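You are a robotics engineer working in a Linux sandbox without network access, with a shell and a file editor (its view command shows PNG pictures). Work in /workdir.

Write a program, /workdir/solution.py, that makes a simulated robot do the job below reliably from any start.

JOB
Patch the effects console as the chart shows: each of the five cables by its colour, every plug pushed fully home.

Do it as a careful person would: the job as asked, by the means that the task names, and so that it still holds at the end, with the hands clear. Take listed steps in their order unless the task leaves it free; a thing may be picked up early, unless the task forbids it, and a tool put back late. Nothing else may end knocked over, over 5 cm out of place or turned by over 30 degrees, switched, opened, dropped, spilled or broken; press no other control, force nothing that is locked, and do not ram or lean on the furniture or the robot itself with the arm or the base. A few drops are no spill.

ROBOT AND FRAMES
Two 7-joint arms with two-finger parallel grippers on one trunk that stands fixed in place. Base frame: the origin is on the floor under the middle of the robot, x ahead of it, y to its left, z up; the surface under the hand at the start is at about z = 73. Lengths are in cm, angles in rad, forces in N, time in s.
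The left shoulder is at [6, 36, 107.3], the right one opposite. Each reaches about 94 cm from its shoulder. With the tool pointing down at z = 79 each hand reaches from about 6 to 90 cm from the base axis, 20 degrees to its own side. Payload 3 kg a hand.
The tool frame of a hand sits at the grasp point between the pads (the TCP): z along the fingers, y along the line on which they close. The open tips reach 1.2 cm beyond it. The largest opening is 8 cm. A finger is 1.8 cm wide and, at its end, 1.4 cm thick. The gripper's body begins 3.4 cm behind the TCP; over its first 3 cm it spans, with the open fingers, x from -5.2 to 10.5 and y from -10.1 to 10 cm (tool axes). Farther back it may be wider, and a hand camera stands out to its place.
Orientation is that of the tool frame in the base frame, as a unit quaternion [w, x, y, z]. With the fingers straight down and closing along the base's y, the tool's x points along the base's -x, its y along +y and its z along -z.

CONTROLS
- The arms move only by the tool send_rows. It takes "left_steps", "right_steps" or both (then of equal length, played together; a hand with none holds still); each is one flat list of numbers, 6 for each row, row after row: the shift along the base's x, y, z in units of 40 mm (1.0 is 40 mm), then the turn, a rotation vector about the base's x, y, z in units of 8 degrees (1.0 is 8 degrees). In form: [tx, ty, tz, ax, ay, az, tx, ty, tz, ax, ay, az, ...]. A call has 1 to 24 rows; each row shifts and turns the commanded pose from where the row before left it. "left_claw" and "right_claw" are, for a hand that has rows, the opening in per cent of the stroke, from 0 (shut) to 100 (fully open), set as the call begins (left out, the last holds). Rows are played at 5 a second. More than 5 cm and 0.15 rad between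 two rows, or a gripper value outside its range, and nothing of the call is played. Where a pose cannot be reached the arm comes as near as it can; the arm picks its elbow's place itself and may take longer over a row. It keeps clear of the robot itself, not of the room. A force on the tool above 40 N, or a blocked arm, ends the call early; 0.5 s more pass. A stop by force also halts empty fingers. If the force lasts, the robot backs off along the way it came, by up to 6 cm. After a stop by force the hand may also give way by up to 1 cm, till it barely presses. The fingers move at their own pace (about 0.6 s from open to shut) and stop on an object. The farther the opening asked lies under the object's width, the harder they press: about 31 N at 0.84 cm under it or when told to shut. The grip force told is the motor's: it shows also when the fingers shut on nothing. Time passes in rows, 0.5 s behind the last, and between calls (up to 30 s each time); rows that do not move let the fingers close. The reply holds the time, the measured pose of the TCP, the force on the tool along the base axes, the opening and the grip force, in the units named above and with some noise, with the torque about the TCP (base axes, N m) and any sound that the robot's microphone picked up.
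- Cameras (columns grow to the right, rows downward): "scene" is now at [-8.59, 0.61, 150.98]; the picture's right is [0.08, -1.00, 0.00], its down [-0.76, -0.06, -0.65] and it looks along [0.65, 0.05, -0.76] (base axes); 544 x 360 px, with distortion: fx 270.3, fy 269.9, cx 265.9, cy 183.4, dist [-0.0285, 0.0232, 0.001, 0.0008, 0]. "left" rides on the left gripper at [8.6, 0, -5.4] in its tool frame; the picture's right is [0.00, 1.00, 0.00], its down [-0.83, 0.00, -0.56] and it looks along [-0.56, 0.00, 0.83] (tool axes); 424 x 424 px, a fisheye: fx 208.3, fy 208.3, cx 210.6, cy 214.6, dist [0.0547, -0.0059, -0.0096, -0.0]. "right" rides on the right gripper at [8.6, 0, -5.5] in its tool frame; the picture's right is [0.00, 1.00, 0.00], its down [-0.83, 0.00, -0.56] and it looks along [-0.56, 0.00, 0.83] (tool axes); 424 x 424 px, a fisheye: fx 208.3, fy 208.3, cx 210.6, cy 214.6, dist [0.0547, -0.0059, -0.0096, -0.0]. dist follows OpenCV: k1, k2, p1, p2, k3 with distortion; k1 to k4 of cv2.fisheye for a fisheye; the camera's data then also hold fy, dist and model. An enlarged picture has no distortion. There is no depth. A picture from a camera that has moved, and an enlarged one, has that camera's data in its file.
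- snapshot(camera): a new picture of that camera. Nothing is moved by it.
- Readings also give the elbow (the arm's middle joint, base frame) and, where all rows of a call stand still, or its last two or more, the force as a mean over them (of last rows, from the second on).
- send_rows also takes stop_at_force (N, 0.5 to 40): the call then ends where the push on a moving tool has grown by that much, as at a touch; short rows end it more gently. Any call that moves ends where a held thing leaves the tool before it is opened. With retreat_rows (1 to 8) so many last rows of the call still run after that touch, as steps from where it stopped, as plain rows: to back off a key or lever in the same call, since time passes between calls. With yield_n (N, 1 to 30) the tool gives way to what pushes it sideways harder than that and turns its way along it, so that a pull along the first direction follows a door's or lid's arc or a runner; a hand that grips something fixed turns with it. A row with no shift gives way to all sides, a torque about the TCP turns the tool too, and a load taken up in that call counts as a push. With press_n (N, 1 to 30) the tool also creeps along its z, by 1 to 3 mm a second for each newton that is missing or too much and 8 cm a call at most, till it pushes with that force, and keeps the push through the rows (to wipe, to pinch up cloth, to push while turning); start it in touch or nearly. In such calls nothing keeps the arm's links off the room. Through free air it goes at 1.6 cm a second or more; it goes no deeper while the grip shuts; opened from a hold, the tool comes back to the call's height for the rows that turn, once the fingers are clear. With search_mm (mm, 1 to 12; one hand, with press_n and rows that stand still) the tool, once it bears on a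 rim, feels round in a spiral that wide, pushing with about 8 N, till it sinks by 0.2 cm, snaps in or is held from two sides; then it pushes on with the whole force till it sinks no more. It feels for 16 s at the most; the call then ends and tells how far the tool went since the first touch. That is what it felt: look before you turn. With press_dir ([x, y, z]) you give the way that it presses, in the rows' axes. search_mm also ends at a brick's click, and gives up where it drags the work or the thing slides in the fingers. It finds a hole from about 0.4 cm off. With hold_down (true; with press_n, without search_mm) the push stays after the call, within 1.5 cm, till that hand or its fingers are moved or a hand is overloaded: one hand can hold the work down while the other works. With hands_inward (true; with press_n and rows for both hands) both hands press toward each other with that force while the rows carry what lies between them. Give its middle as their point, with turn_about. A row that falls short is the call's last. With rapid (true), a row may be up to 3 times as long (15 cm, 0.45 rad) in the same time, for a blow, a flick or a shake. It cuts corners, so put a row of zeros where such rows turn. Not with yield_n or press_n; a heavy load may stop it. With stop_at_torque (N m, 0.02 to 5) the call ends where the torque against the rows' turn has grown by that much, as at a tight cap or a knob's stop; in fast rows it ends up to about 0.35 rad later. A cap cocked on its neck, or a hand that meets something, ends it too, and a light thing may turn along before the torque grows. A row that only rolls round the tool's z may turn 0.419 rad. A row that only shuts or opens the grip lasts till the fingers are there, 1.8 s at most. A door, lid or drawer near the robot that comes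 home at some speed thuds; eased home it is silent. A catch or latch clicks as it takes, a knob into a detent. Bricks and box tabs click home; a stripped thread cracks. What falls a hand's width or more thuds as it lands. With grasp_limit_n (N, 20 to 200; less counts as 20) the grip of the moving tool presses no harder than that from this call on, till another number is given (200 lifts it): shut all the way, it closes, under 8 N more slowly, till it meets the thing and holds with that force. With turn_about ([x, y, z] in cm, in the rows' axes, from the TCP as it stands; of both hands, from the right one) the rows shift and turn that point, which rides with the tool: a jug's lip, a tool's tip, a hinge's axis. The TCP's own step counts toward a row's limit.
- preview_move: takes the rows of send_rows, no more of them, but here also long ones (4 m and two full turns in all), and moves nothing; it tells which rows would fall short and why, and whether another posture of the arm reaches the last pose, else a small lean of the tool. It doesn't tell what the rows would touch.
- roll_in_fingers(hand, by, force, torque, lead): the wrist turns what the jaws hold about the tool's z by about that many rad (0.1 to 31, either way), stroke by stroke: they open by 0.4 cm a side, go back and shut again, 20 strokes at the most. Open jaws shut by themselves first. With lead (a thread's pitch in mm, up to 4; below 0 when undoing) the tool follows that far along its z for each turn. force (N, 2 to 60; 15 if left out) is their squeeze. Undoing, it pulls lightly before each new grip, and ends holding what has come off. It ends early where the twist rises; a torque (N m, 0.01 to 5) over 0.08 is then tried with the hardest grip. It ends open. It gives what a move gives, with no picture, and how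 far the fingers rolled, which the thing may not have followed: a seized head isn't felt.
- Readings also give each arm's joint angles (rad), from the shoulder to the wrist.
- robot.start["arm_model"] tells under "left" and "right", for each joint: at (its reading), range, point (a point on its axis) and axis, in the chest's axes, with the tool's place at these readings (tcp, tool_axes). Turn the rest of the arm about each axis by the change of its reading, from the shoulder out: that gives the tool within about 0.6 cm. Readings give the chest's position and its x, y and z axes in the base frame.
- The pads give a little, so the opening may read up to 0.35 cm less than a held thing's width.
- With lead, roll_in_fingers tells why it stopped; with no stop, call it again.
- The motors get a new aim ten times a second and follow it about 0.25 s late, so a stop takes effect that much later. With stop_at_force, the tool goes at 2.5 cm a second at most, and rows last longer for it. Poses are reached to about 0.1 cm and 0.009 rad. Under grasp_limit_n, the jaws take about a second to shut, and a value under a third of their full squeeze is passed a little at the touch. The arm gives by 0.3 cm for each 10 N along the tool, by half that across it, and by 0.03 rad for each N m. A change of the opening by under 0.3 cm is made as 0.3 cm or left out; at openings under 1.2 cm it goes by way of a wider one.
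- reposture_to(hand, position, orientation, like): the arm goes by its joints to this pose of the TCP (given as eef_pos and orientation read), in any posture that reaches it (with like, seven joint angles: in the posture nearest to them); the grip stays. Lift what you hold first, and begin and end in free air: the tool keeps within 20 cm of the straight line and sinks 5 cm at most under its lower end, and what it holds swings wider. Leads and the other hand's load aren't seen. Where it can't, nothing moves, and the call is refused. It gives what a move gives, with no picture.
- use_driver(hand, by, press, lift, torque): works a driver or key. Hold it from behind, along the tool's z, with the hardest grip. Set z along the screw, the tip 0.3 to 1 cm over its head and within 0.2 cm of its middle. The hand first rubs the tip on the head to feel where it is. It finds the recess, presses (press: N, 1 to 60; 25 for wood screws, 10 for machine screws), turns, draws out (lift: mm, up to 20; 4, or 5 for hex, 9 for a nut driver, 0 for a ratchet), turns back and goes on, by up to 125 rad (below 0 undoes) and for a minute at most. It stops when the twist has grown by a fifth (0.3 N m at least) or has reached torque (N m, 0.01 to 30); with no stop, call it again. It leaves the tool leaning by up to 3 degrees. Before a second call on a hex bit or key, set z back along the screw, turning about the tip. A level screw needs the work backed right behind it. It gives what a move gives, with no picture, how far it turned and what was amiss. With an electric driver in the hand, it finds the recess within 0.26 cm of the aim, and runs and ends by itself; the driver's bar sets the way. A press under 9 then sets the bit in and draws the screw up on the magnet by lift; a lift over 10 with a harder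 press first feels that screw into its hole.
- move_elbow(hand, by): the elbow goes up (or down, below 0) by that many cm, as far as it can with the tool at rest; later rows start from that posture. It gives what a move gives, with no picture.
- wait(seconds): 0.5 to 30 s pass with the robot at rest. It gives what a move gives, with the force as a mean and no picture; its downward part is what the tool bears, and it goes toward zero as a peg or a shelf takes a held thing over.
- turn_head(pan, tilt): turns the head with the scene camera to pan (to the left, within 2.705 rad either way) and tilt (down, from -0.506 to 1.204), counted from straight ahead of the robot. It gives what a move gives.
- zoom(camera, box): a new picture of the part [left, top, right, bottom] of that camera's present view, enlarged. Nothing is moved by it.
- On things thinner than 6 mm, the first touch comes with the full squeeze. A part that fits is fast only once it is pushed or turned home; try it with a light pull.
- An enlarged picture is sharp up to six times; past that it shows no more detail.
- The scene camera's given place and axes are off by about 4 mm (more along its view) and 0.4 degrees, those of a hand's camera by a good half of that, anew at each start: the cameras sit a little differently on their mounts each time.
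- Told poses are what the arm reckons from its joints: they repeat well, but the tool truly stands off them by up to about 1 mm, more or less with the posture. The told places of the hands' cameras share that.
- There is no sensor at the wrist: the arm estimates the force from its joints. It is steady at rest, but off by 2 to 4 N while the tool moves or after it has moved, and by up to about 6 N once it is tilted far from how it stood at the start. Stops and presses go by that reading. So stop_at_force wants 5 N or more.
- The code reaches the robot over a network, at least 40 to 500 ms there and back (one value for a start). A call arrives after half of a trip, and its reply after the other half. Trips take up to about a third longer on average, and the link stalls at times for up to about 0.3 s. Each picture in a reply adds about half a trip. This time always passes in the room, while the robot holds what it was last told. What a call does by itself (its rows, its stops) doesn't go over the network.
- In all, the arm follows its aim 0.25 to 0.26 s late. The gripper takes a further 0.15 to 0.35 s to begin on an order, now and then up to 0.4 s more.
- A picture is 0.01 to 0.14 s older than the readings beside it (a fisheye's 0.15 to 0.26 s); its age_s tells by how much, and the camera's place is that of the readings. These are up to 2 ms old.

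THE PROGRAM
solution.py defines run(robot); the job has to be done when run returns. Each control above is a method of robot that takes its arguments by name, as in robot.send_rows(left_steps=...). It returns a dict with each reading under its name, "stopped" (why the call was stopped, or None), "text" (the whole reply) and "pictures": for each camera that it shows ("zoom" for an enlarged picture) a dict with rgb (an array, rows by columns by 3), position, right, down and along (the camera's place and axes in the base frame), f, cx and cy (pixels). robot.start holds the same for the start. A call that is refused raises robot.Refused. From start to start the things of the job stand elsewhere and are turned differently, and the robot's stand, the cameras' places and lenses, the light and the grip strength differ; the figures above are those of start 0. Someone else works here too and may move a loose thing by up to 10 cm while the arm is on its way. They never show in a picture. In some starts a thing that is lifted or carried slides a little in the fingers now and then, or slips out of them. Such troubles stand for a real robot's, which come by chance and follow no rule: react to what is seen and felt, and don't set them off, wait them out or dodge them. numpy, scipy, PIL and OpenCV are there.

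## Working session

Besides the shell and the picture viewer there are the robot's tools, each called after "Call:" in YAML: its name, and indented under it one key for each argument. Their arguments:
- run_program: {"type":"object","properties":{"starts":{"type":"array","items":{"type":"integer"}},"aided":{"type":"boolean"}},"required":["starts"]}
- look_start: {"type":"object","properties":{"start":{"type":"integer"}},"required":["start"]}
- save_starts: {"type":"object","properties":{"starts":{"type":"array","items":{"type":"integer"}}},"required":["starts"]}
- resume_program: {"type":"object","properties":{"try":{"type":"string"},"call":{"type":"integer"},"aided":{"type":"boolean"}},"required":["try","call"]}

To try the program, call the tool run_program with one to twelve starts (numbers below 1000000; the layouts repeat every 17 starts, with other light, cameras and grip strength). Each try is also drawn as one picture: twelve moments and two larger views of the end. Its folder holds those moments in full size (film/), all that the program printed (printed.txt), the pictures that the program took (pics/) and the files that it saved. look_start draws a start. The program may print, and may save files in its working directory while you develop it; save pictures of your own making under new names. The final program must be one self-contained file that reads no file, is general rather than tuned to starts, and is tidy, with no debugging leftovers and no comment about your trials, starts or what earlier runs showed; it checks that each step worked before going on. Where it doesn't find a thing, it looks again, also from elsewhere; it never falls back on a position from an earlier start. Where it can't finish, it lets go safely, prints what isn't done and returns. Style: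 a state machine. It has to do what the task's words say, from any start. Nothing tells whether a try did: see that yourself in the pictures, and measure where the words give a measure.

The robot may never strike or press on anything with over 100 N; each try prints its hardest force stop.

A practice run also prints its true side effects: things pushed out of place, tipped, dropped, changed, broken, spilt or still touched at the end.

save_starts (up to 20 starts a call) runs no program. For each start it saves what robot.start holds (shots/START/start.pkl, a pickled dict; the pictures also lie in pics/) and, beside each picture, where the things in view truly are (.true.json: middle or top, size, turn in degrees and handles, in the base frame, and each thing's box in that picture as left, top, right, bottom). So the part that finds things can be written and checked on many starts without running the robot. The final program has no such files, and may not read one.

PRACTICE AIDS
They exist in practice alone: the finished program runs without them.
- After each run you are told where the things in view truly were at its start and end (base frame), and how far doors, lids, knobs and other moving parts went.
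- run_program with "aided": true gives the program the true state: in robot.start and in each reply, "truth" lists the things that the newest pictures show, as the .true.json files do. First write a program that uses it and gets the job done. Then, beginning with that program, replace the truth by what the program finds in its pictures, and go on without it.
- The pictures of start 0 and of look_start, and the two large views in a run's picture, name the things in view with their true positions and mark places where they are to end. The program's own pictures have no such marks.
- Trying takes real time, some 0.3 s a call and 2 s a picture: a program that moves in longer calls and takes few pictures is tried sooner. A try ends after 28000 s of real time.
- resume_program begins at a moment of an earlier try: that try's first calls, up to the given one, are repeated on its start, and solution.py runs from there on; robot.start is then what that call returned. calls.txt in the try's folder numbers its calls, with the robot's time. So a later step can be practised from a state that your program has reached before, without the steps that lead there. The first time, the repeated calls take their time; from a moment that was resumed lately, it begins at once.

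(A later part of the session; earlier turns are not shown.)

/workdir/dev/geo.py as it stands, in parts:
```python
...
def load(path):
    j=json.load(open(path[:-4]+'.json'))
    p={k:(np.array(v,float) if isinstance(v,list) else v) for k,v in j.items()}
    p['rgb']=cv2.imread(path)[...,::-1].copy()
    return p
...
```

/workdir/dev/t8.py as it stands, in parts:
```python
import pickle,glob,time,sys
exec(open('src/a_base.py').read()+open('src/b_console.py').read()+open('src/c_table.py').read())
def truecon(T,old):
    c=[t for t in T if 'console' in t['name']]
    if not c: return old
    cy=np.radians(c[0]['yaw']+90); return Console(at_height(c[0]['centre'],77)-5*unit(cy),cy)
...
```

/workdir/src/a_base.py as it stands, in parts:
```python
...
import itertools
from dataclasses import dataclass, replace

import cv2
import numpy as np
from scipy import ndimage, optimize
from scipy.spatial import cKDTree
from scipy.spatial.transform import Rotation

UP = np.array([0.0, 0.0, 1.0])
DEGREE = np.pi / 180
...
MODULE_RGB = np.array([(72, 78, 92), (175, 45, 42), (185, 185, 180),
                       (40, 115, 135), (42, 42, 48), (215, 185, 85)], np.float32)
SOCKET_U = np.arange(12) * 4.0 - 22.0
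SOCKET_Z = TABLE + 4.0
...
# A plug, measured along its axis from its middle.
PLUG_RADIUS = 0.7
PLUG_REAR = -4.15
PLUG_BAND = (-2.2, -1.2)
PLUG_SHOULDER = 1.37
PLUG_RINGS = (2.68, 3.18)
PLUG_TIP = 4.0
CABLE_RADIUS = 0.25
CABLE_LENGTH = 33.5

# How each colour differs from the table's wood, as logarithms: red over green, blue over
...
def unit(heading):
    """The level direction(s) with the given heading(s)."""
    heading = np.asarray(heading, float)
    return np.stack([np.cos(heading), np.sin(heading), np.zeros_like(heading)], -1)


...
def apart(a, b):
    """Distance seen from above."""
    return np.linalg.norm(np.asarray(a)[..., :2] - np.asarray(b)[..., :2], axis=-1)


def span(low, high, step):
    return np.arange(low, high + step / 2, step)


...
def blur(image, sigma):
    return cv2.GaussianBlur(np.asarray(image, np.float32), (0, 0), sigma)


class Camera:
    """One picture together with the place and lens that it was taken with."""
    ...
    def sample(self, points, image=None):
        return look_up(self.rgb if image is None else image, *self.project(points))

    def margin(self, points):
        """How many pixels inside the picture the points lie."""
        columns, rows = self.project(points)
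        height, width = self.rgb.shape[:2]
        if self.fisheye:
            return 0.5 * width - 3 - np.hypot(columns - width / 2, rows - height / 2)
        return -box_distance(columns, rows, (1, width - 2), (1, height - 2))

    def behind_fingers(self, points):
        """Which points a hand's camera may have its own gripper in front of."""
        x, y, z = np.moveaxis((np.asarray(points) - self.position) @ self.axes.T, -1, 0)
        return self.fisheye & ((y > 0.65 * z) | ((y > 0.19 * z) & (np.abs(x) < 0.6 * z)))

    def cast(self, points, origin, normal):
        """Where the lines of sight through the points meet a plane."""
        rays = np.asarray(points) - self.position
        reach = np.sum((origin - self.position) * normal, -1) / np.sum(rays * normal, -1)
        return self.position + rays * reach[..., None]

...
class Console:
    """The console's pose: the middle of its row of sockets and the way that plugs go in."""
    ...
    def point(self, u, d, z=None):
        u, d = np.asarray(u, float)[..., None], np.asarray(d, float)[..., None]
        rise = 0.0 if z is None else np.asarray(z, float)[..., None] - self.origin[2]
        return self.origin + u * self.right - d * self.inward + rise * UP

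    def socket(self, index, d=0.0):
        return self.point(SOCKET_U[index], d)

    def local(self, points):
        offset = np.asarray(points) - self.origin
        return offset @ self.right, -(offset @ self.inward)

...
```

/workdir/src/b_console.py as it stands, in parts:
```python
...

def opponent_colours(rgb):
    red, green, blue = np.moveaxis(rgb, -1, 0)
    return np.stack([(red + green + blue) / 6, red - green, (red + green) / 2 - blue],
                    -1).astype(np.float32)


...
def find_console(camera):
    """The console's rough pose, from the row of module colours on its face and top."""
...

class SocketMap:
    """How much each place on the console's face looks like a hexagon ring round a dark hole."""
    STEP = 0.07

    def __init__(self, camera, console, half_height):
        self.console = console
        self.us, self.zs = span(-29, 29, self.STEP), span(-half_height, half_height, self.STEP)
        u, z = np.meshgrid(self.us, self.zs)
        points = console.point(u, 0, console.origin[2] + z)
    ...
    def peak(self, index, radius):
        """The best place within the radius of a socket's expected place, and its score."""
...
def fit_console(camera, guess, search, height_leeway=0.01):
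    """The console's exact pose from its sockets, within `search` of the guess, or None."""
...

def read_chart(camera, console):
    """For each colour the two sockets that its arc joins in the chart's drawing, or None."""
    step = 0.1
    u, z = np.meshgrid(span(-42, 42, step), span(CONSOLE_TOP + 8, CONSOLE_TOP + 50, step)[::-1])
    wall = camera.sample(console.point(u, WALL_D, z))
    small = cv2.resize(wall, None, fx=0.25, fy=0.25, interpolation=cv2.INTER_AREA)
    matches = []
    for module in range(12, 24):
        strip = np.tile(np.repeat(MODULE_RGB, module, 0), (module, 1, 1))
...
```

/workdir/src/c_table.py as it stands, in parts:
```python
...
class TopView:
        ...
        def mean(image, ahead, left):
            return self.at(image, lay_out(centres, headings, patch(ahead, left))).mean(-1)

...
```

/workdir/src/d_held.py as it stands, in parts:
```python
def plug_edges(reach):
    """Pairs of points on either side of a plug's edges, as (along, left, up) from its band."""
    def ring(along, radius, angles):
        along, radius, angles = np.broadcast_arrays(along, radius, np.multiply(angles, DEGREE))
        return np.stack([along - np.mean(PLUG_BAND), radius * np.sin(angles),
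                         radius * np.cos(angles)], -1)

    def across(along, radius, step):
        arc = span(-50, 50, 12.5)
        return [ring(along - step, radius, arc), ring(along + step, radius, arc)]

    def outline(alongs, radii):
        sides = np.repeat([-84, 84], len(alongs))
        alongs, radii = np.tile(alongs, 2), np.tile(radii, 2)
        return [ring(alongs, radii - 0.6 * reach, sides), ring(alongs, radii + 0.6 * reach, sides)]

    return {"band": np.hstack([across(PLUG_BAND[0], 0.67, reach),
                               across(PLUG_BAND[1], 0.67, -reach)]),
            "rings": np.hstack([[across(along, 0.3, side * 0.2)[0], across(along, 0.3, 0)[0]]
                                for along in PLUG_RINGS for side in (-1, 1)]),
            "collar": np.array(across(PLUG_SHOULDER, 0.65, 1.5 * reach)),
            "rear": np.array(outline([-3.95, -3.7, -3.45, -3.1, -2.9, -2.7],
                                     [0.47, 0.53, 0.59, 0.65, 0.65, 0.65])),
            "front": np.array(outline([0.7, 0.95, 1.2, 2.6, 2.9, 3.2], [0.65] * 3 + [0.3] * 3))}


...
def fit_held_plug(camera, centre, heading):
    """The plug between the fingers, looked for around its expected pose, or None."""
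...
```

View /workdir/dev/a.png

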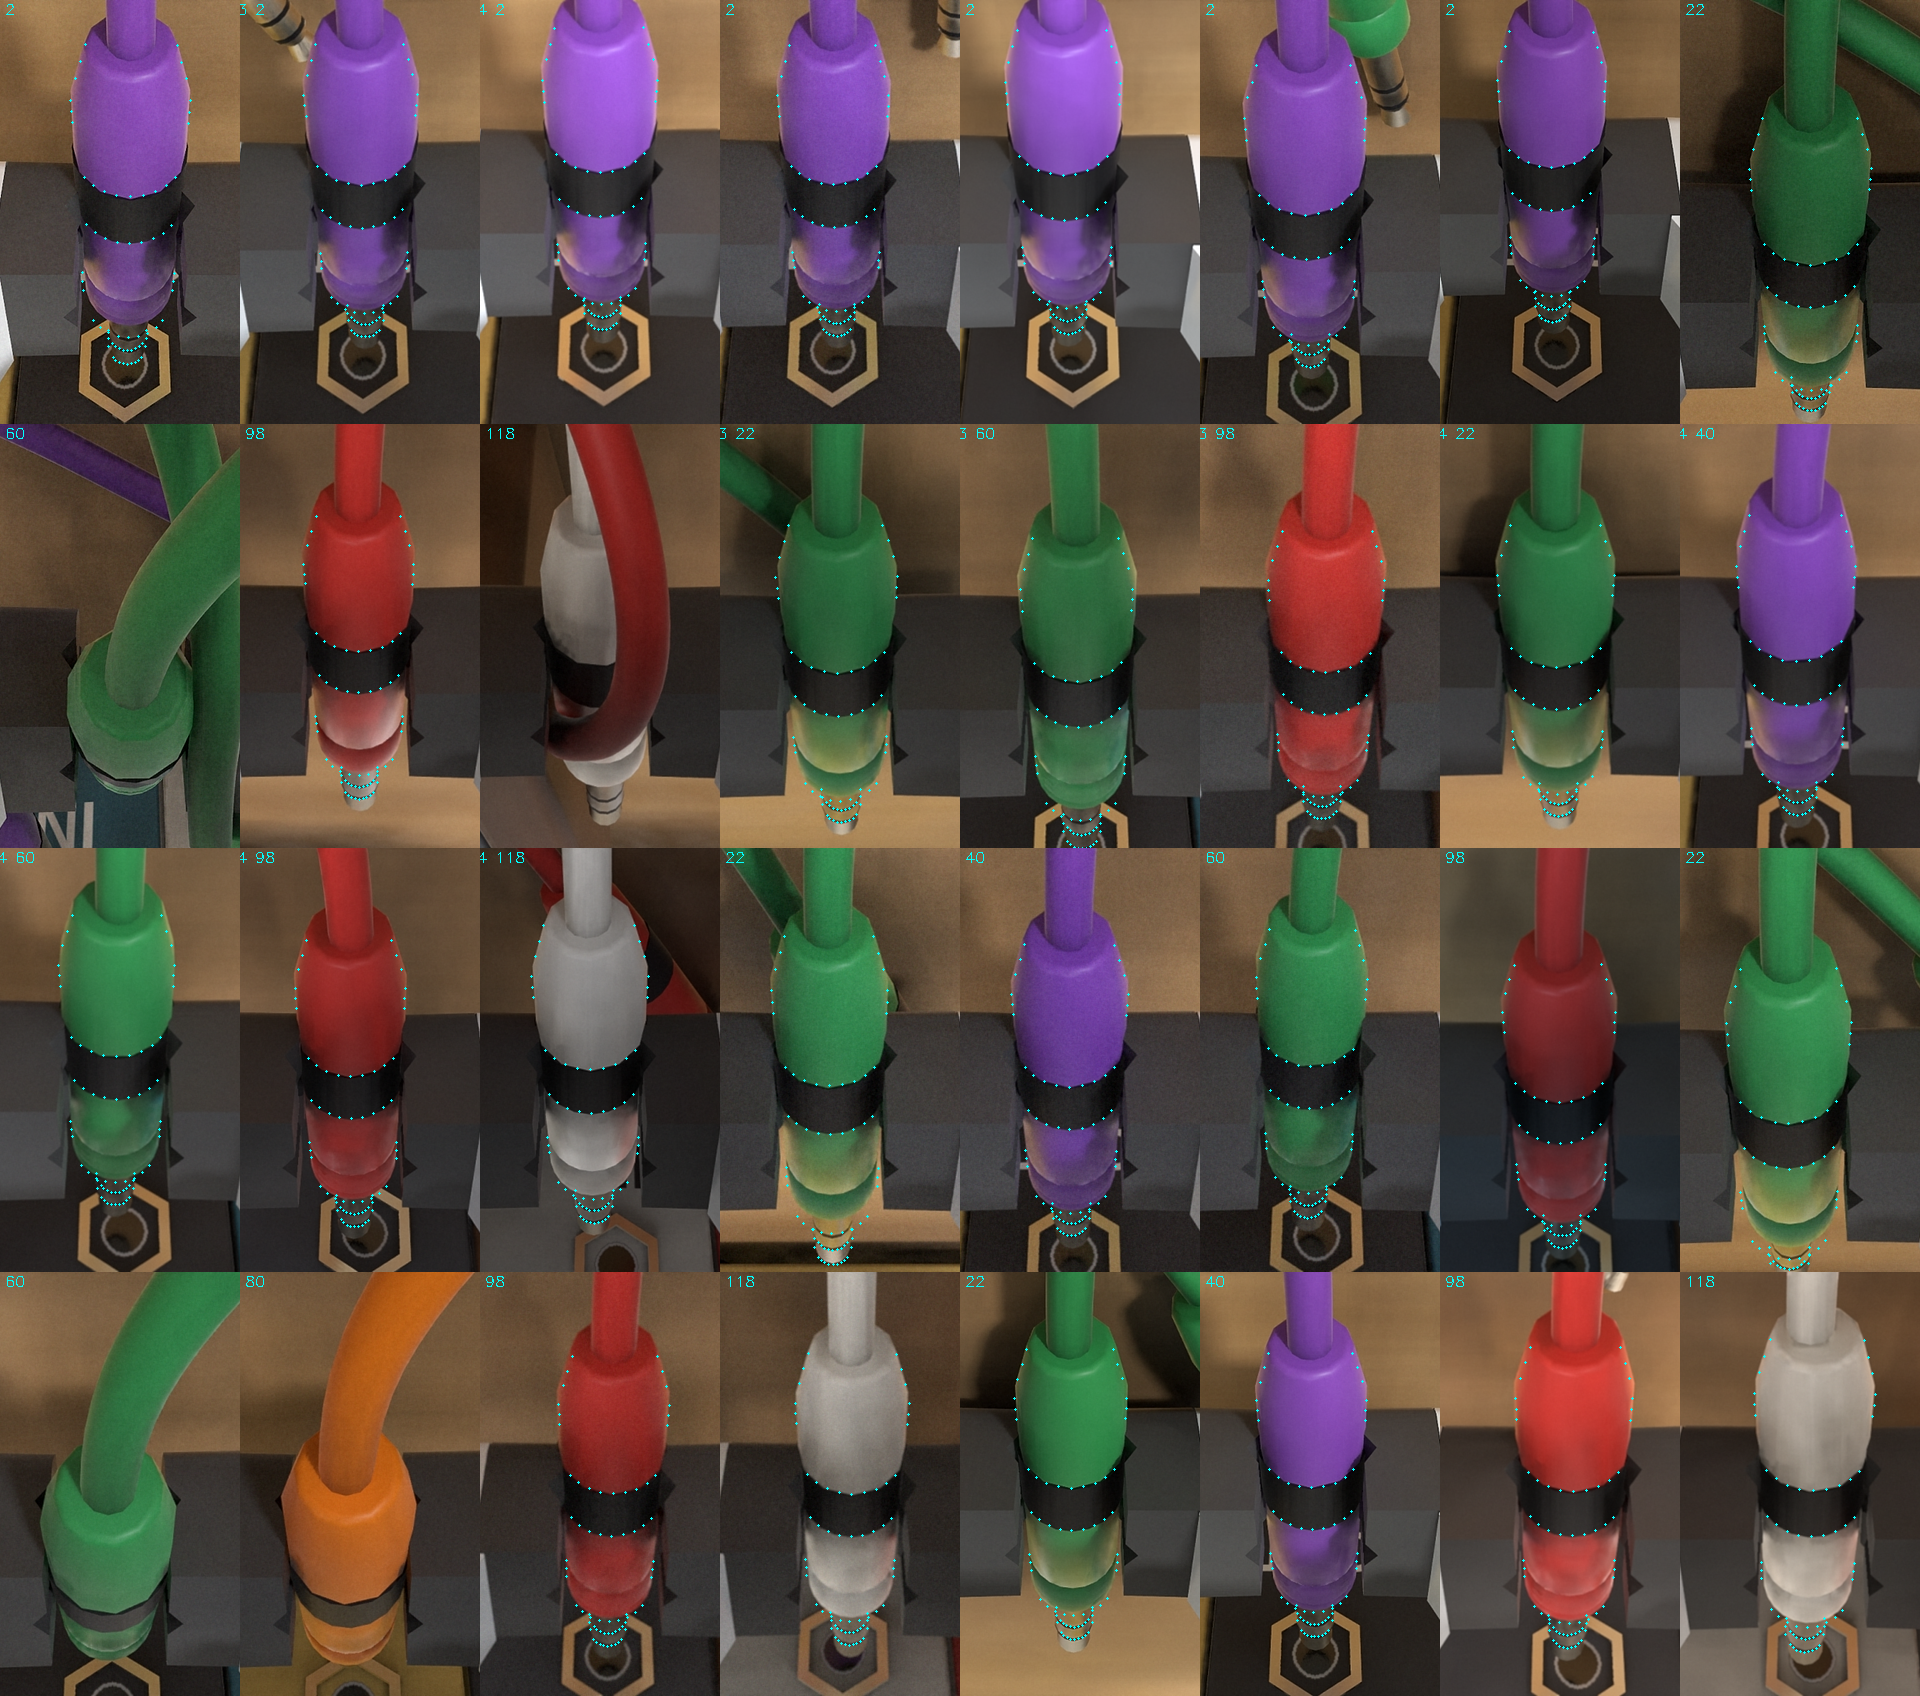

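```bash
cd /workdir; sed -i 's/across(PLUG_SHOULDER, 0.65,/across(PLUG_COLLAR, 0.65,/' src/d_held.py; sed -i 's/^PLUG_SHOULDER = 1.37/PLUG_COLLAR = 1.15/' src/a_base.py; sed -i 's/\[0.7, 0.95, 1.2, 2.6/[0.65, 0.85, 1.05, 2.6/' src/d_held.py
cat > dev/t13.py <<'EOF'
import sys; sys.argv=['x']; __name__='m'
exec(open('dev/t8.py').read()); exec(open('src/d_held.py').read())
S=[]
def add(e,grip):
    h=e['cam']; st=e['st']
    if not 1.15<st[h+'_width']<1.4: return
    q=st[h+'_orientation']; R=Rotation.from_quat([*q[1:],q[0]]).as_matrix(); head=np.arctan2(-R[1,0],-R[0,0])
    c0=np.array(st[h+'_eef_pos'])+grip*unit(head)-.75*UP
    T=[t for t in e['truth'] if 'plug' in t['name']]; tt=min(T,key=lambda t:np.linalg.norm(np.array(t['centre'])-c0))
    if abs(tt['tilt']-90)<3: S.append((Camera(e['pic']),c0,head,tt))
for run in sorted(glob.glob('runs/008*')): add(pickle.load(open(run+'/log.pkl','rb'))[2],1.0)
for run in sorted(glob.glob('runs/007*')):
    L=pickle.load(open(run+'/log.pkl','rb'))
    for k in [k for k,e in enumerate(L) if e['tag']=='pre'][1::2]: add(L[k],1.6)
for PLUG_COLLAR,r0 in ((1.1,2.62),(1.1,2.7),(1.17,2.7),(1.17,2.78),(1.24,2.78),(1.24,2.86),(1.3,2.9)):
    PLUG_RINGS=(r0,r0+.5); o=[]
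    for cam,c0,head,tt in S:
        p=fit_held_plug(cam,c0,head)
        if p is None: continue
        f=fit_held_plug.last[1]; e=p.centre-tt['centre']
        o.append([e@unit(head),e[2],p.pitch/DEGREE-(tt['tilt']-90),*f.values()])
    o=np.array(o); print(PLUG_COLLAR,r0,len(o),np.round(o.mean(0),3),np.round(o.std(0)[:3],2))
EOF
python dev/t13.py
```

```text
1.1 2.62 28 [-0.427  0.156 -0.218  0.585  0.587  0.288  0.499  0.443] [0.2  0.22 0.22]
1.1 2.7 28 [-0.336  0.118  0.064  0.577  0.544  0.213  0.465  0.425] [0.31 0.21 1.33]
1.17 2.7 28 [-0.409  0.138 -0.468  0.573  0.579  0.366  0.474  0.435] [0.23 0.21 0.57]
1.17 2.78 27 [-0.409  0.132 -0.389  0.575  0.51   0.237  0.465  0.417] [0.25 0.19 1.27]
1.24 2.78 29 [-0.437  0.154 -0.5    0.552  0.557  0.434  0.469  0.409] [0.21 0.21 1.58]
1.24 2.86 28 [-0.457  0.139 -0.918  0.55   0.542  0.288  0.46   0.407] [0.24 0.21 1.08]
1.3 2.9 27 [-0.469  0.136 -1.089  0.541  0.541  0.393  0.469  0.416] [0.23 0.21 1.25]
```

```bash
cd /workdir; sed -i 's/^PLUG_COLLAR = 1.15/PLUG_COLLAR = 1.15/; s/^PLUG_RINGS = .*/PLUG_RINGS = (2.64, 3.14)/' src/a_base.py
cat > dev/t14.py <<'EOF'
import sys; sys.argv=['x']; __name__='m'
exec(open('dev/t8.py').read()); exec(open('src/d_held.py').read())
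O=[]
for run in sorted(glob.glob('runs/007*')):
    L=pickle.load(open(run+'/log.pkl','rb'))
    m=[e for e in L if e['tag']=='move'][0]; con=Console(m['face'],m['cy']); con0=con
    for k,e in enumerate(L):
        if e['tag']=='move' : continue
        con=truecon(e['truth'],con)
        if e['tag']!='prew': continue
        z=L[k-1]; h=e['cam']; st=e['st']
        if not 1.15<st[h+'_width']<1.4 or apart(con.origin,con0.origin)>1 or abs(con.heading-con0.heading)>.02: continue
        q=st[h+'_orientation']; R=Rotation.from_quat([*q[1:],q[0]]).as_matrix(); head=np.arctan2(-R[1,0],-R[0,0])
        c0=np.array(st[h+'_eef_pos'])+1.6*unit(head)-.75*UP
        tt=min([t for t in z['truth'] if 'plug' in t['name']],key=lambda t:np.linalg.norm(np.array(t['centre'])-c0))
        p=fit_held_plug(Camera(z['pic']),c0,head); c=fit_console(Camera(e['pic']),con,1.2,.25)
        if p is None or c is None: print(run,k,p is None,c is None); continue
        i=np.abs(SOCKET_U-con.local(c0)[0]).argmin(); ax=np.array([con.inward,con.right,UP])
        pk,sc=SocketMap(Camera(z['pic']),c,2.0).peak(i,.4)
        est=ax@(p.centre-c.socket(i)); tr=ax@(np.array(tt['centre'])-con.socket(i)); O.append(est-tr)
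        print(run[9:],k,h,i,'est-true',np.round(est-tr,2),'con',np.round(ax@(c.socket(i)-con.socket(i)),2),'plug',np.round(ax@(p.centre-tt['centre']),2),'zoom',np.round(ax@(pk-c.socket(i)),2),round(sc,2),'trueconsole' if any('console' in t['name'] for t in e['truth']) else '')
print(np.mean(O,0),np.std(O,0),np.median(O,0))
EOF
python dev/t14.py
```

```text
start0 31 left 6 est-true [-0.31 -0.18  0.24] con [ 0.21  0.14 -0.22] plug [-0.1  -0.03  0.02] zoom [-0.   -0.13  0.03] 0.19 trueconsole
start0 51 right 5 est-true [-1.11 -0.28  0.4 ] con [0.58 0.25 0.09] plug [-0.53 -0.02  0.49] zoom [-0.    0.05 -0.51] 0.01 trueconsole
start13 31 left 6 est-true [-0.09 -0.02  0.15] con [-0.35  0.07  0.12] plug [-0.44  0.05  0.27] zoom [ 0.   -0.07  0.03] 0.17 trueconsole
start13 61 right 8 est-true [ 0.01 -0.01  0.14] con [-0.27  0.03  0.04] plug [-0.26  0.02  0.18] zoom [ 0.   -0.08 -0.04] 0.16 trueconsole
start13 99 left 0 est-true [-0.31 -0.08  0.22] con [-0.22  0.07  0.13] plug [-0.52 -0.01  0.35] zoom [ 0.   -0.06  0.03] 0.15 trueconsole
runs/007_start13 109 False True
runs/007_start13 129 False True
start14 31 right 6 est-true [-0.28  0.01  0.23] con [-0.31  0.05 -0.2 ] plug [-0.59  0.05  0.03] zoom [ 0.   -0.06  0.03] 0.21 trueconsole
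start14 41 right 9 est-true [-0.23  0.02  0.22] con [-0.35 -0.02 -0.18] plug [-0.57  0.    0.05] zoom [ 0.   -0.05  0.13] 0.15 trueconsole
start14 51 right 5 est-true [-0.08 -0.03  0.15] con [-0.33  0.02 -0.19] plug [-0.41 -0.01 -0.04] zoom [ 0.   -0.09  0.31] 0.43 trueconsole
start14 61 right 8 est-true [-0.26  0.04  0.22] con [-0.33  0.02 -0.17] plug [-0.58  0.05  0.05] zoom [ 0.   -0.05  0.06] 0.28 trueconsole
start14 99 left 0 est-true [0.13 0.05 0.14] con [-0.3   0.08 -0.05] plug [-0.17  0.13  0.09] zoom [0.   0.04 0.22] 0.22 trueconsole
start2 41 right 9 est-true [-0.4  -0.04  0.29] con [-0.12  0.22 -0.14] plug [-0.52  0.18  0.16] zoom [-0.   -0.04  0.01] 0.15 trueconsole
runs/007_start2 51 True False
start2 61 right 8 est-true [-0.27 -0.14  0.18] con [-0.09  0.24 -0.11] plug [-0.36  0.1   0.07] zoom [-0.   -0.05  0.06] 0.22 trueconsole
start2 99 left 0 est-true [-0.07 -0.01  0.23] con [-0.27 -0.02  0.04] plug [-0.34 -0.03  0.28] zoom [0.   0.03 0.07] 0.17 trueconsole
runs/007_start2 109 False True
runs/007_start2 129 False True
start7 31 right 6 est-true [-1.15 -0.39  0.36] con [0.31 0.62 0.27] plug [-0.84  0.23  0.63] zoom [-0.    0.27 -0.42] 0.02 trueconsole
start7 51 right 5 est-true [-0.64  0.18  0.28] con [0.13 0.04 0.24] plug [-0.51  0.22  0.52] zoom [ 0.    0.1  -0.48] 0.02 trueconsole
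runs/007_start7 61 True True
start7 71 right 7 est-true [-0.81 -0.33  0.21] con [0.25 0.56 0.31] plug [-0.56  0.22  0.51] zoom [ 0.01 -0.32 -0.2 ] 0.07 trueconsole
runs/007_start7 81 True True
start7 99 left 0 est-true [0.52 0.05 0.17] con [-0.53 -0.16 -0.15] plug [-0.02 -0.11  0.02] zoom [0.   0.11 0.22] 0.28 trueconsole
runs/007_start7 109 False True
runs/007_start7 119 False True
runs/007_start7 129 False True
start9 31 right 6 est-true [-0.24 -0.15  0.23] con [-0.    0.29 -0.5 ] plug [-0.24  0.14 -0.27] zoom [ 0.   -0.13  0.  ] 0.28 trueconsole
runs/007_start9 41 False True
runs/007_start9 51 False True
start9 99 left 0 est-true [-0.42 -0.04  0.23] con [-0.2  -0.15  0.1 ] plug [-0.62 -0.19  0.33] zoom [ 0.   -0.06  0.05] 0.18 trueconsole
start9 109 left 3 est-true [-0.65 -0.03  0.34] con [-0.28 -0.17  0.09] plug [-0.92 -0.2   0.43] zoom [ 0.   -0.03  0.08] 0.32 trueconsole
start9 119 left 4 est-true [-0.42 -0.06  0.33] con [-0.28 -0.15  0.08] plug [-0.71 -0.21  0.41] zoom [ 0.   -0.06  0.33] 0.2 trueconsole
[-0.33677572 -0.0692816   0.2360092 ] [0.37738656 0.1328344  0.0716177 ] [-0.28195049 -0.03315432  0.22747314]
```

```bash
cd /workdir; ls runs/008_start0 runs/008_start0/pics | head -30; cat runs/008_start0/pics/$(ls runs/008_start0/pics | grep json | sed -n 6p) | head -c 700; echo; head -12 runs/008_start0/calls.txt | cut -c1-200; head -4 runs/008_start0/printed.txt | cut -c1-700; df -h /workdir | tail -1
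```

```text
runs/008_start0:
calls.txt
film
film.png
log.pkl
pics
printed.txt
solution.py

runs/008_start0/pics:
000_left.json
000_left.png
000_right.json
000_right.png
000_scene.json
000_scene.png
003_scene.json
003_scene.png
007_zoom.json
007_zoom.png
014_zoom.json
014_zoom.png
039_zoom.json
039_zoom.png
059_zoom.json
059_zoom.png
063_zoom.json
063_zoom.png
075_zoom.json
075_zoom.png
{"position": [54.76, -11.64, 82.47], "right": [-0.0336, 0.9994, -0.0028], "down": [0.7627, 0.0275, 0.6461], "along": [0.6459, 0.0195, -0.7633], "f": 734.7, "cx": 214.2, "cy": -65.3, "age_s": 0.201}
1 1.7 s send_rows
2 4.8 s send_rows
3 5.1 s snapshot
4 10.8 s send_rows
5 12.2 s send_rows
6 12.6 s zoom
7 17.7 s send_rows
8 22.3 s send_rows
9 24.7 s send_rows
10 26.6 s send_rows
11 26.9 s zoom
12 28.8 s send_rows
grip 0.9099999999999966 1.24 30.6
   left 22.3 [71.6, 13.72, 81.58] [-0.1, -0.7, -0.2] 1.01 stopped in row 17 (left hand): the force on the tool passed its limit  None
hold [-0.12 -0.19 -0.02] [-10.5, 4.5, 24.8] 
9 C [-1.83,0.05,0.04|3,2,-1] [-1.56,0.02,0.04|3,2,-2] [-1.43,0.05,0.05|7,2,-0] [-1.15,0.01,0.06|9,2,-0] [-0.97,0.03,0.04|8,-0,-0] [-0.90,0.01,0.05|8,1,0] [-0.81,0.02,0.04|9,1,0] [-0.74,0.05,0.06|12,0,1] [-0.71,0.05,0.06|13,0,1] [-0.64,0.05,0.04|15,1,2] [-0.60,0.05,0.03|18,1,3] [-0.57,0.05,0.04|20,2,2] [-0.56,0.05,0.03|21,2,2] [-0.50,0.06,0.04|24,2,3] [-0.20,0.05,0.01|19,2,1] [-0.17,0.05,0.01|20,1,-0] [-0.01,0.06,0.03|18,-0,-2] [0.19,0.05,0.02|17,1,-0]*snap
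/dev/vda        252G  2.5G   79G   3% /
```

```bash
cd /workdir; python - <<'EOF'
import pickle
L=pickle.load(open('runs/008_start0/log.pkl','rb'))
st=L[3]['st']; print({k:(v if k!='text' else None) for k,v in st.items()}); print({k:v for k,v in L[3]['pic'].items() if k!='rgb'})
S=pickle.load(open('shots/3/start.pkl','rb')); print(S.keys()); print({k:v for k,v in S['pictures']['left'].items() if k!='rgb'})
EOF
```

```text
{'stopped': None, 'text': None, 'time_s': 55.5, 'left_eef_pos': [71.61, 13.72, 81.58], 'left_orientation': [0.13, -0.016, 0.991, 0.002], 'left_contact_force': [-10.1, 4.3, 26.1], 'left_mean force': [-9.94, 4.26, 25.71], 'left_still pressing with': 25, 'left_ft_torque': [0.19, 0.38, 0.1], 'left_width': 0.0, 'left_finger_force': 0.0, 'left_joint angles': [0.265, 0.712, 0.063, 1.801, -0.325, 0.403, 0.625], 'left_elbow': [31.78, 28.49, 125.81], 'right_eef_pos': [67.18, -11.3, 77.93], 'right_orientation': [0.048, -0.017, 0.999, -0.001], 'right_contact_force': [-17.2, -1.8, -0.3], 'right_mean force': [-17.36, -1.88, -0.2], 'right_ft_torque': [-0.08, -0.03, 0.11], 'right_width': 1.24, 'right_finger_force': 31.1, 'right_joint angles': [0.386, 0.738, 0.0, 1.817, -0.077, 0.501, 0.417], 'right_elbow': [31.39, -25.71, 125.12], "right joints allow a turn about the tool's z of": [2.269, -4.538], 'chest position': [-0.12, 0.0, 107.32], 'chest axes': [[1.0, 0.0, 0.0012], [0.0, 1.0, 0.0001], [-0.0012, -0.0001, 1.0]], 'head pan, tilt': [0.08, 0.864], 'heard': 'snap', 'stops so far': '1, the hardest at 40 N'}
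{'position': array([ 58.2 , -11.57,  82.47]), 'right': array([-0.0352,  0.9994, -0.0055]), 'down': array([0.7688, 0.0305, 0.6389]), 'along': array([ 0.6386,  0.0182, -0.7693]), 'f': 734.7, 'cx': 214.2, 'cy': -65.3, 'age_s': 0.197}
dict_keys(['stopped', 'text', 'time_s', 'left_eef_pos', 'left_orientation', 'left_contact_force', 'left_ft_torque', 'left_width', 'left_finger_force', 'left_joint angles', 'left_elbow', 'right_eef_pos', 'right_orientation', 'right_contact_force', 'right_ft_torque', 'right_width', 'right_finger_force', 'right_joint angles', 'right_elbow', 'chest position', 'chest axes', 'head pan, tilt', 'pictures', 'arm_model'])
{'position': array([ 42.18,  15.06, 116.09]), 'right': array([ 3.0e-04,  1.0e+00, -1.1e-03]), 'down': array([8.278e-01, 3.000e-04, 5.611e-01]), 'along': array([ 0.5611, -0.001 , -0.8278]), 'f': 208.3, 'cx': 210.6, 'cy': 214.6, 'fy': 208.3, 'dist': array([ 0.0547, -0.0059, -0.0096, -0.    ]), 'model': 'fisheye', 'age_s': 0.208}
```

```bash
cd /workdir; python - <<'EOF'
s=open('src/a_base.py').read()
a=s.index("PLUG_REAR"); b=s.index("CABLE_RADIUS")
s=s[:a]+"PLUG_REAR = -4.2\nPLUG_BAND = (-2.215, -1.185)\nPLUG_COLLAR = 1.24\nPLUG_RINGS = (2.77, 3.28)\nPLUG_TIP = 4.05\nPIN_LENGTH = 2.5\n"+s[b:]
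s=s.replace("PLUG_RADIUS = 0.7\n","PLUG_RADIUS = 0.68\n").replace("CABLE_RADIUS = 0.25\nCABLE_LENGTH = 33.5\n","BAND_MIDDLE = sum(PLUG_BAND) / 2\n")
s=s.replace("from dataclasses import dataclass, replace\n","from dataclasses import dataclass, replace\nfrom enum import Enum, auto\n")
s=s.replace("from scipy import ndimage, optimize\nfrom scipy.spatial import cKDTree\n","from scipy import ndimage, optimize\n")
open('src/a_base.py','w').write(s)

s=open('src/b_console.py').read()
a=s.index("class SocketMap"); b=s.index("def read_chart")
new='''def face_patch(camera, console, centre, half_width, half_height):
    """The console's face around a point, redrawn as seen from straight ahead."""
    u, z = np.meshgrid(*[np.arange(-half, half + 1) * FACE_STEP
                         for half in (half_width, half_height)])
    return camera.sample(centre + u[..., None] * console.right + z[..., None] * UP)


def print_detail(rgb):
    """Lettering and edges, whatever the light."""
    level = np.log(rgb.mean(-1) + 8)
    return np.tanh((blur(level, 1.0) - blur(level, 5.0)) / 0.12)


def hexagon_scores(rgb):
    """How much each place looks like a hexagon ring round a dark hole."""
    face = np.sqrt(rgb)
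    x, y = np.meshgrid(*[np.arange(-HEXAGON_HALF, HEXAGON_HALF + 1) * FACE_STEP] * 2)
    hexagon = np.maximum(np.abs(x), np.abs(x) / 2 + np.abs(y) * np.sqrt(0.75))
    inside = np.hypot(x, y) < 1.2
    parts = [inside, blur((hexagon > 0.62) & (hexagon < 0.83), 0.9) * inside,
             blur(np.hypot(x, y) < 0.35, 0.9)]
    basis = np.linalg.qr(np.stack([p.ravel() for p in parts], 1).astype(float))[0]
    mean, ring, hole = [cv2.filter2D(face, -1, b.reshape(x.shape).astype(np.float32))
                        for b in basis.T]
    spread = cv2.filter2D(face ** 2, -1, inside.astype(np.float32)) - mean ** 2
    scores = (ring ** 2 + hole ** 2).sum(-1) / (spread.sum(-1) + 0.05 * inside.sum())
    return scores[HEXAGON_HALF:-HEXAGON_HALF, HEXAGON_HALF:-HEXAGON_HALF]


def find_socket(camera, console, index, leeway, looks=None):
    """A socket's place in the plane of the face, and how sure that is.

    It is found by its hexagon or, with `looks`, by how its surroundings looked before, which
    also works once it holds a plug.
    """
    expected = console.socket(index)
    wide, high = (int(min(leeway, limit) / FACE_STEP) for limit in (1.9, 3.0))
    if camera.margin(expected) < 3 or camera.behind_fingers(expected) and looks is None:
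        return expected, 0.0
    if looks is None:
        scores = hexagon_scores(face_patch(camera, console, expected,
                                           wide + HEXAGON_HALF, high + HEXAGON_HALF))
    else:
        around = face_patch(camera, console, expected, wide + LOOK_HALF[0], high + LOOK_HALF[1])
        scores = cv2.matchTemplate(print_detail(around), looks[index], cv2.TM_CCOEFF_NORMED)
    rows, columns = np.indices(scores.shape)
    row, column = np.unravel_index(scores.argmax(), scores.shape)
    weight = np.maximum(scores - 0.8 * scores.max(), 0) + 1e-9
    weight *= np.hypot(rows - row, columns - column) < 3.5
    u, z = np.average(columns, weights=weight) - wide, np.average(rows, weights=weight) - high
    return expected + (u * console.right + z * UP) * FACE_STEP, float(scores.max())


def remember_looks(camera, console):
    """How the face looks around each socket."""
    looks = []
    for index in range(len(SOCKET_U)):
        place, score = find_socket(camera, console, index, 0.3)
        centre = place if score > 0.3 else console.socket(index)
        looks.append(print_detail(face_patch(camera, console, centre, *LOOK_HALF)))
    return looks


def modules_agree(camera, console):
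    """Whether the colours along the face match the row of modules."""
    u, z = np.meshgrid(span(-23, 23, 2), span(-1.5, 2.5, 0.5))
    points = console.point(u, 0, console.origin[2] + z)
    seen = ((camera.margin(points) > 0) & ~camera.behind_fingers(points[4])).all(0)
    if seen.sum() < 6:
        return False
    colours = opponent_colours(np.median(camera.sample(points), 0))[seen]
    model = opponent_colours(np.repeat(MODULE_RGB, 4, 0))[seen]
    return np.corrcoef((colours - colours.mean(0)).ravel(), (model - model.mean(0)).ravel())[0, 1] > 0.6


def fit_console(camera, console, looks=None):
    """The console's exact pose, from its sockets and a guess, or None."""
    height_leeway = 0.25 if camera.fisheye else 0.01
    for leeway, spread in ((3.0, 0.15), (1.0, 0.08), (0.4, 0.06)):
        found = [find_socket(camera, console, index, leeway, looks)
                 for index in range(len(SOCKET_U))]
        clear = [index for index, (_, score) in enumerate(found) if score > 0.3]
        if len(clear) < 3:
            return None
        sights, trust = (np.array([found[index][k] for index in clear]) for k in (0, 1))

        def misses(change):
            moved = console.moved(*change)
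            return camera.cast(sights, moved.origin, moved.inward) - moved.socket(clear)

        def residuals(change):
            height = console.origin[2] + change[3] - SOCKET_Z
            return np.r_[(misses(change) * trust[:, None] / spread).ravel(),
                         change[2] / (3 * DEGREE), height / height_leeway]

        change = optimize.least_squares(residuals, np.zeros(4), loss="cauchy",
                                        x_scale=[1, 1, 0.05, 1]).x
        agreeing = np.linalg.norm(misses(change), axis=1) < 0.2
        console = console.moved(*change)
    fit_console.last = (agreeing.sum(), len(clear), np.round(trust, 2))
    return console if agreeing.sum() >= 3 and modules_agree(camera, console) else None


def measure_seat(camera, console, index):
    """How far short of home the plug in a socket is, by its black band, or None."""
    step = 0.03
    ds = span(0.5, 7.5, step)
    facing = camera.position - console.socket(index)
    angles = np.arctan2(facing @ console.right, facing[2]) + span(-36, 36, 9) * DEGREE
    surface = PLUG_RADIUS * (np.cos(angles)[:, None] * UP + np.sin(angles)[:, None] * console.right)
    profile = np.log(camera.sample(console.socket(index, ds)[:, None] + surface).max(-1) + 8)
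    slope = ndimage.gaussian_filter1d(np.median(profile, 1), 0.1 / step, order=1) / step
    half = round((PLUG_BAND[1] - BAND_MIDDLE) / step)
    falls, rises = -slope[:-2 * half], slope[2 * half:]
    gaps = ds[half:-half] - (PLUG_TIP - PIN_LENGTH - BAND_MIDDLE)
    best = np.argmax((falls + rises + np.minimum(falls, rises)) * (gaps > -0.5))
    measure_seat.last = (falls[best], rises[best])
    return float(gaps[best]) if min(falls[best], rises[best]) > 1.2 else None


'''
s=s[:a]+new+s[b:]
s=s.replace("def opponent_colours(rgb):","FACE_STEP = 0.07\nHEXAGON_HALF = 17\nLOOK_HALF = (30, 41)\n\n\ndef opponent_colours(rgb):")
open('src/b_console.py','w').write(s)
EOF
cat > dev/t15.py <<'EOF'
import sys; sys.argv=['x']; __name__='m'
exec(open('dev/t8.py').read())
for run in sorted(glob.glob('runs/007*')):
    L=pickle.load(open(run+'/log.pkl','rb'))
    m=[e for e in L if e['tag']=='move'][0]; true=Console(m['face'],m['cy'])
    def err(c):
        if c is None: return 'None'
        u,d=true.local(c.origin); return f"({u:.2f},{d:.2f},{c.origin[2]-77:.2f},{(c.heading-true.heading)/DEGREE:.1f}|{fit_console.last[0]}/{fit_console.last[1]})"
    c=find_console(Camera(L[0]['pic'])); t=time.time(); f=fit_console(Camera(L[2]['pic']),c); t=time.time()-t
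    looks=remember_looks(Camera(L[2]['pic']),f)
    print(run[5:],err(f),err(fit_console(Camera(L[2]['pic']),c,looks)),round(t,2))
    o=[]
    for k,e in enumerate(L[:75]):
        if e['tag']=='move': continue
        true=truecon(e['truth'],true)
        if e['tag'] in('prew','after') and k>25:
            c=fit_console(Camera(e['pic']),true.moved(.5,-.5,.01),looks); s=e['cam'][0]+e['tag'][0]+err(c)
            if c is not None and e['tag']=='after':
                for t in e['truth']:
                    if 'plug' in t['name'] and t['centre'][2]>76.5 and true.local(t['centre'])[1]<4:
                        u,d=true.local(t['centre']); i=np.abs(SOCKET_U-u).argmin(); g=measure_seat(Camera(e['pic']),c,i)
                        s+=f"[{d-1.55:.2f} {g if g is None else round(g,2)} {min(measure_seat.last):.1f}]"
            o.append(s)
    print('   ',*o)
EOF
python dev/t15.py
```

```text
007_start0 (-0.21,-0.03,0.00,0.1|12/12) (-0.20,-0.03,0.00,0.0|12/12) 0.2
    lp(0.12,-0.29,-0.31,-0.1|7/7) la(0.11,-0.27,-0.29,-0.1|11/11)[0.73 0.76 3.3] rpNone ra(0.01,0.07,0.16,0.2|9/9)[0.83 0.85 3.8] rpNone ra(0.01,0.03,0.14,0.2|11/11)[1.39 1.42 3.5][0.83 0.82 3.6] rpNone raNone rp(-0.08,0.03,0.13,0.1|8/8) ra(-0.08,0.07,0.16,0.2|11/11)[1.39 None 0.0][0.89 0.91 4.1][-1.17 None 0.0]
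007_start13 (-0.27,-0.91,0.00,-0.6|10/12) (-0.26,-0.91,0.00,-0.6|9/12) 0.2
    lp(0.06,0.27,0.06,-0.3|8/8) la(0.05,0.29,0.04,-0.3|11/11)[1.69 1.81 3.4] rpNone ra(0.05,0.21,-0.01,-0.2|8/8)[1.68 1.81 2.8] rp(0.02,0.17,-0.01,-0.2|8/8) ra(0.06,0.13,0.00,-0.2|11/11)[1.68 1.96 3.5] rpNone ra(0.05,0.22,-0.03,-0.1|9/9)[1.51 1.51 3.0][1.79 1.9 3.1] rp(0.06,0.20,-0.01,-0.1|7/7) ra(0.07,0.10,-0.08,-0.2|10/10)[1.51 1.48 3.3][1.79 1.93 3.4]
007_start14 (0.43,-0.70,0.00,-0.2|12/12) (0.44,-0.70,0.00,-0.2|12/12) 0.2
    rp(0.06,0.24,-0.27,-0.1|8/8) ra(0.05,0.27,-0.35,-0.1|9/9) rpNone ra(0.02,0.27,-0.21,-0.1|8/8)[0.64 0.52 3.4] rp(0.04,0.27,-0.26,-0.2|8/8) ra(0.07,0.19,-0.25,-0.1|11/11)[0.02 -0.11 3.0][0.64 0.52 3.2] rp(0.05,0.25,-0.22,-0.1|6/6) ra(0.04,0.28,-0.20,-0.0|9/9)[0.02 -0.02 3.3][0.16 0.1 3.2][0.64 0.52 3.5] rp(0.04,0.27,-0.22,-0.0|7/7) ra(0.05,0.30,-0.26,-0.1|10/10)[0.02 -0.02 3.1][0.16 0.1 3.5][0.64 0.55 3.2]
007_start2 (0.33,-0.88,0.00,0.5|12/12) (0.33,-0.88,0.00,0.5|12/12) 0.2
    rp(0.31,0.10,-0.20,0.4|11/11) ra(0.26,0.10,-0.19,0.3|11/11) rpNone ra(0.24,0.10,-0.19,0.3|8/8)[0.90 0.91 3.6] rp(0.27,0.11,-0.18,0.3|7/7) ra(0.27,0.10,-0.20,0.3|11/11)[1.52 1.48 3.4][0.90 0.88 3.7] rp(0.26,0.12,-0.14,0.4|6/6) ra(0.26,0.12,-0.17,0.3|9/9)[0.83 0.82 3.4][1.52 1.48 3.5][0.90 0.88 3.5] rp(0.29,0.12,-0.14,0.4|8/8) ra(0.22,0.10,-0.18,0.3|10/10)[0.83 0.82 3.6][1.52 1.51 3.4][0.90 0.88 3.5]
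007_start7 (0.74,-1.53,0.00,-0.1|9/12) (0.76,-1.53,0.00,-0.1|9/12) 0.2
    rpNone ra(0.33,0.43,0.35,0.7|9/9)[0.78 0.76 3.6] rpNone ra(0.34,0.50,0.26,0.7|9/9)[0.78 0.82 3.5] rpNone ra(0.35,0.39,0.32,0.7|10/10)[1.83 2.26 3.4][0.78 0.73 3.3] rpNone ra(0.33,0.46,0.31,0.8|9/9)[1.82 2.11 2.9][0.78 0.85 3.6] rpNone ra(0.36,0.43,0.31,0.8|9/9)[1.82 2.14 3.3][0.78 0.85 3.4][0.74 0.79 4.6]
007_start9 (0.31,-0.19,0.00,-0.5|12/12) (0.32,-0.18,0.00,-0.5|12/12) 0.21
    rp(0.25,-0.14,-0.57,-0.5|7/7) ra(0.21,-0.09,-0.58,-0.5|11/11)[0.04 0.04 3.6] rpNone ra(0.22,-0.14,-0.58,-0.5|8/8)[0.04 0.07 3.8][0.09 -0.05 4.1] rp(0.21,-0.08,-0.59,-0.4|6/7) ra(0.25,-0.12,-0.53,-0.5|10/10)[0.04 None 0.1][0.09 -0.11 3.6] rp(0.24,-0.12,-0.55,-0.5|8/8) ra(0.21,-0.16,-0.57,-0.5|10/10)[0.04 0.07 3.9][0.09 -0.05 4.1] rp(0.27,-0.08,-0.55,-0.3|5/5) ra(0.23,-0.14,-0.56,-0.5|9/9)[0.04 0.1 3.5][-0.01 -0.08 3.6]
```

```bash
cd /workdir; cat > dev/t16.py <<'EOF'
import sys; sys.argv=['x']; __name__='m'
exec(open('dev/t8.py').read())
ims=[]
for run,k in (('007_start7',31),('007_start13',41),('007_start0',51),('007_start9',41),('007_start14',31)):
    L=pickle.load(open('runs/'+run+'/log.pkl','rb'))
    c=find_console(Camera(L[0]['pic'])); f=fit_console(Camera(L[2]['pic']),c); looks=remember_looks(Camera(L[2]['pic']),f)
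    true=truecon(L[k]['truth'],None); cam=Camera(L[k]['pic']); g=true.moved(.5,-.5,.01)
    r=fit_console(cam,g,looks); print(run,r is not None,fit_console.last,modules_agree(cam,true))
    print([ (i,np.round([*true.local(p)[:1]-SOCKET_U[i],p[2]-77,s],2).tolist()) for i in range(12) for p,s in [find_socket(cam,g,i,3,looks)]])
    ims.append(cv2.resize(face_patch(cam,true,true.origin,400,60),None,fx=2,fy=2).astype(np.uint8))
ims.append(cv2.resize(np.repeat(((np.hstack(looks)+1)*127).astype(np.uint8)[...,None],3,2),(1602,180)))
cv2.imwrite('dev/a.png',np.vstack(ims)[...,::-1])
EOF
python dev/t16.py
```

```text
007_start7 False (np.int64(7), 7, array([0.72, 0.75, 0.84, 0.38, 0.71, 0.81, 0.8 ])) True
[(0, [0.5, 0.0, 0.0]), (1, [0.5, 0.0, 0.0]), (2, [-0.7, -0.0, 0.73]), (3, [-0.47, -0.06, 0.63]), (4, [-0.24, 0.04, 0.67]), (5, [0.16, 2.65, 0.29]), (6, [0.28, 0.16, 0.44]), (7, [1.52, 0.08, 0.23]), (8, [0.79, 0.06, 0.62]), (9, [1.08, 0.04, 0.56]), (10, [1.18, 0.19, 0.55]), (11, [0.5, 0.0, 0.0])]
007_start13 False (np.int64(7), 7, array([0.85, 0.65, 0.7 , 0.91, 0.66, 0.48, 0.86])) False
[(0, [0.5, 0.0, 0.0]), (1, [0.5, 0.0, 0.0]), (2, [0.5, 0.0, 0.0]), (3, [0.5, 0.0, 0.0]), (4, [-0.79, -0.37, 0.8]), (5, [-0.64, -0.39, 0.56]), (6, [-0.56, -0.44, 0.65]), (7, [-0.36, -0.53, 0.76]), (8, [-0.19, -0.55, 0.58]), (9, [0.08, -0.77, 0.29]), (10, [0.31, -0.49, 0.34]), (11, [0.7, -0.6, 0.53])]
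007_start0 False (np.int64(8), 8, array([0.81, 0.85, 0.74, 0.34, 0.46, 0.72, 0.78, 0.78])) False
[(0, [0.5, 0.0, 0.0]), (1, [-0.43, 0.03, 0.77]), (2, [-0.33, 0.03, 0.85]), (3, [-0.23, -0.01, 0.67]), (4, [-0.14, 0.0, 0.29]), (5, [0.04, 0.07, 0.41]), (6, [-0.94, 1.06, 0.18]), (7, [0.32, -0.06, 0.64]), (8, [0.48, -0.05, 0.75]), (9, [0.69, -0.07, 0.67]), (10, [0.5, 0.0, 0.0]), (11, [0.5, 0.0, 0.0])]
007_start9 False (np.int64(5), 5, array([0.31, 0.43, 0.55, 0.38, 0.52])) False
[(0, [0.5, 0.0, 0.0]), (1, [0.5, 0.0, 0.0]), (2, [0.5, 0.0, 0.0]), (3, [0.5, 0.0, 0.0]), (4, [0.5, 0.0, 0.0]), (5, [-0.07, -0.75, 0.31]), (6, [-0.06, -0.77, 0.42]), (7, [-0.02, -0.81, 0.52]), (8, [-0.98, -0.43, 0.2]), (9, [0.26, -0.79, 0.31]), (10, [0.28, 1.25, 0.18]), (11, [0.74, -0.98, 0.46])]
007_start14 True (np.int64(8), 8, array([0.65, 0.67, 0.8 , 0.33, 0.41, 0.63, 0.72, 0.63])) False
[(0, [0.5, 0.0, 0.0]), (1, [0.5, 0.0, 0.0]), (2, [-0.55, -0.42, 0.64]), (3, [-0.46, -0.49, 0.6]), (4, [-0.32, -0.44, 0.78]), (5, [-0.06, -0.57, 0.34]), (6, [0.08, -0.49, 0.41]), (7, [-1.26, -2.84, 0.22]), (8, [0.51, -0.56, 0.57]), (9, [0.81, -0.65, 0.55]), (10, [0.87, -0.59, 0.43]), (11, [0.5, 0.0, 0.0])]
```

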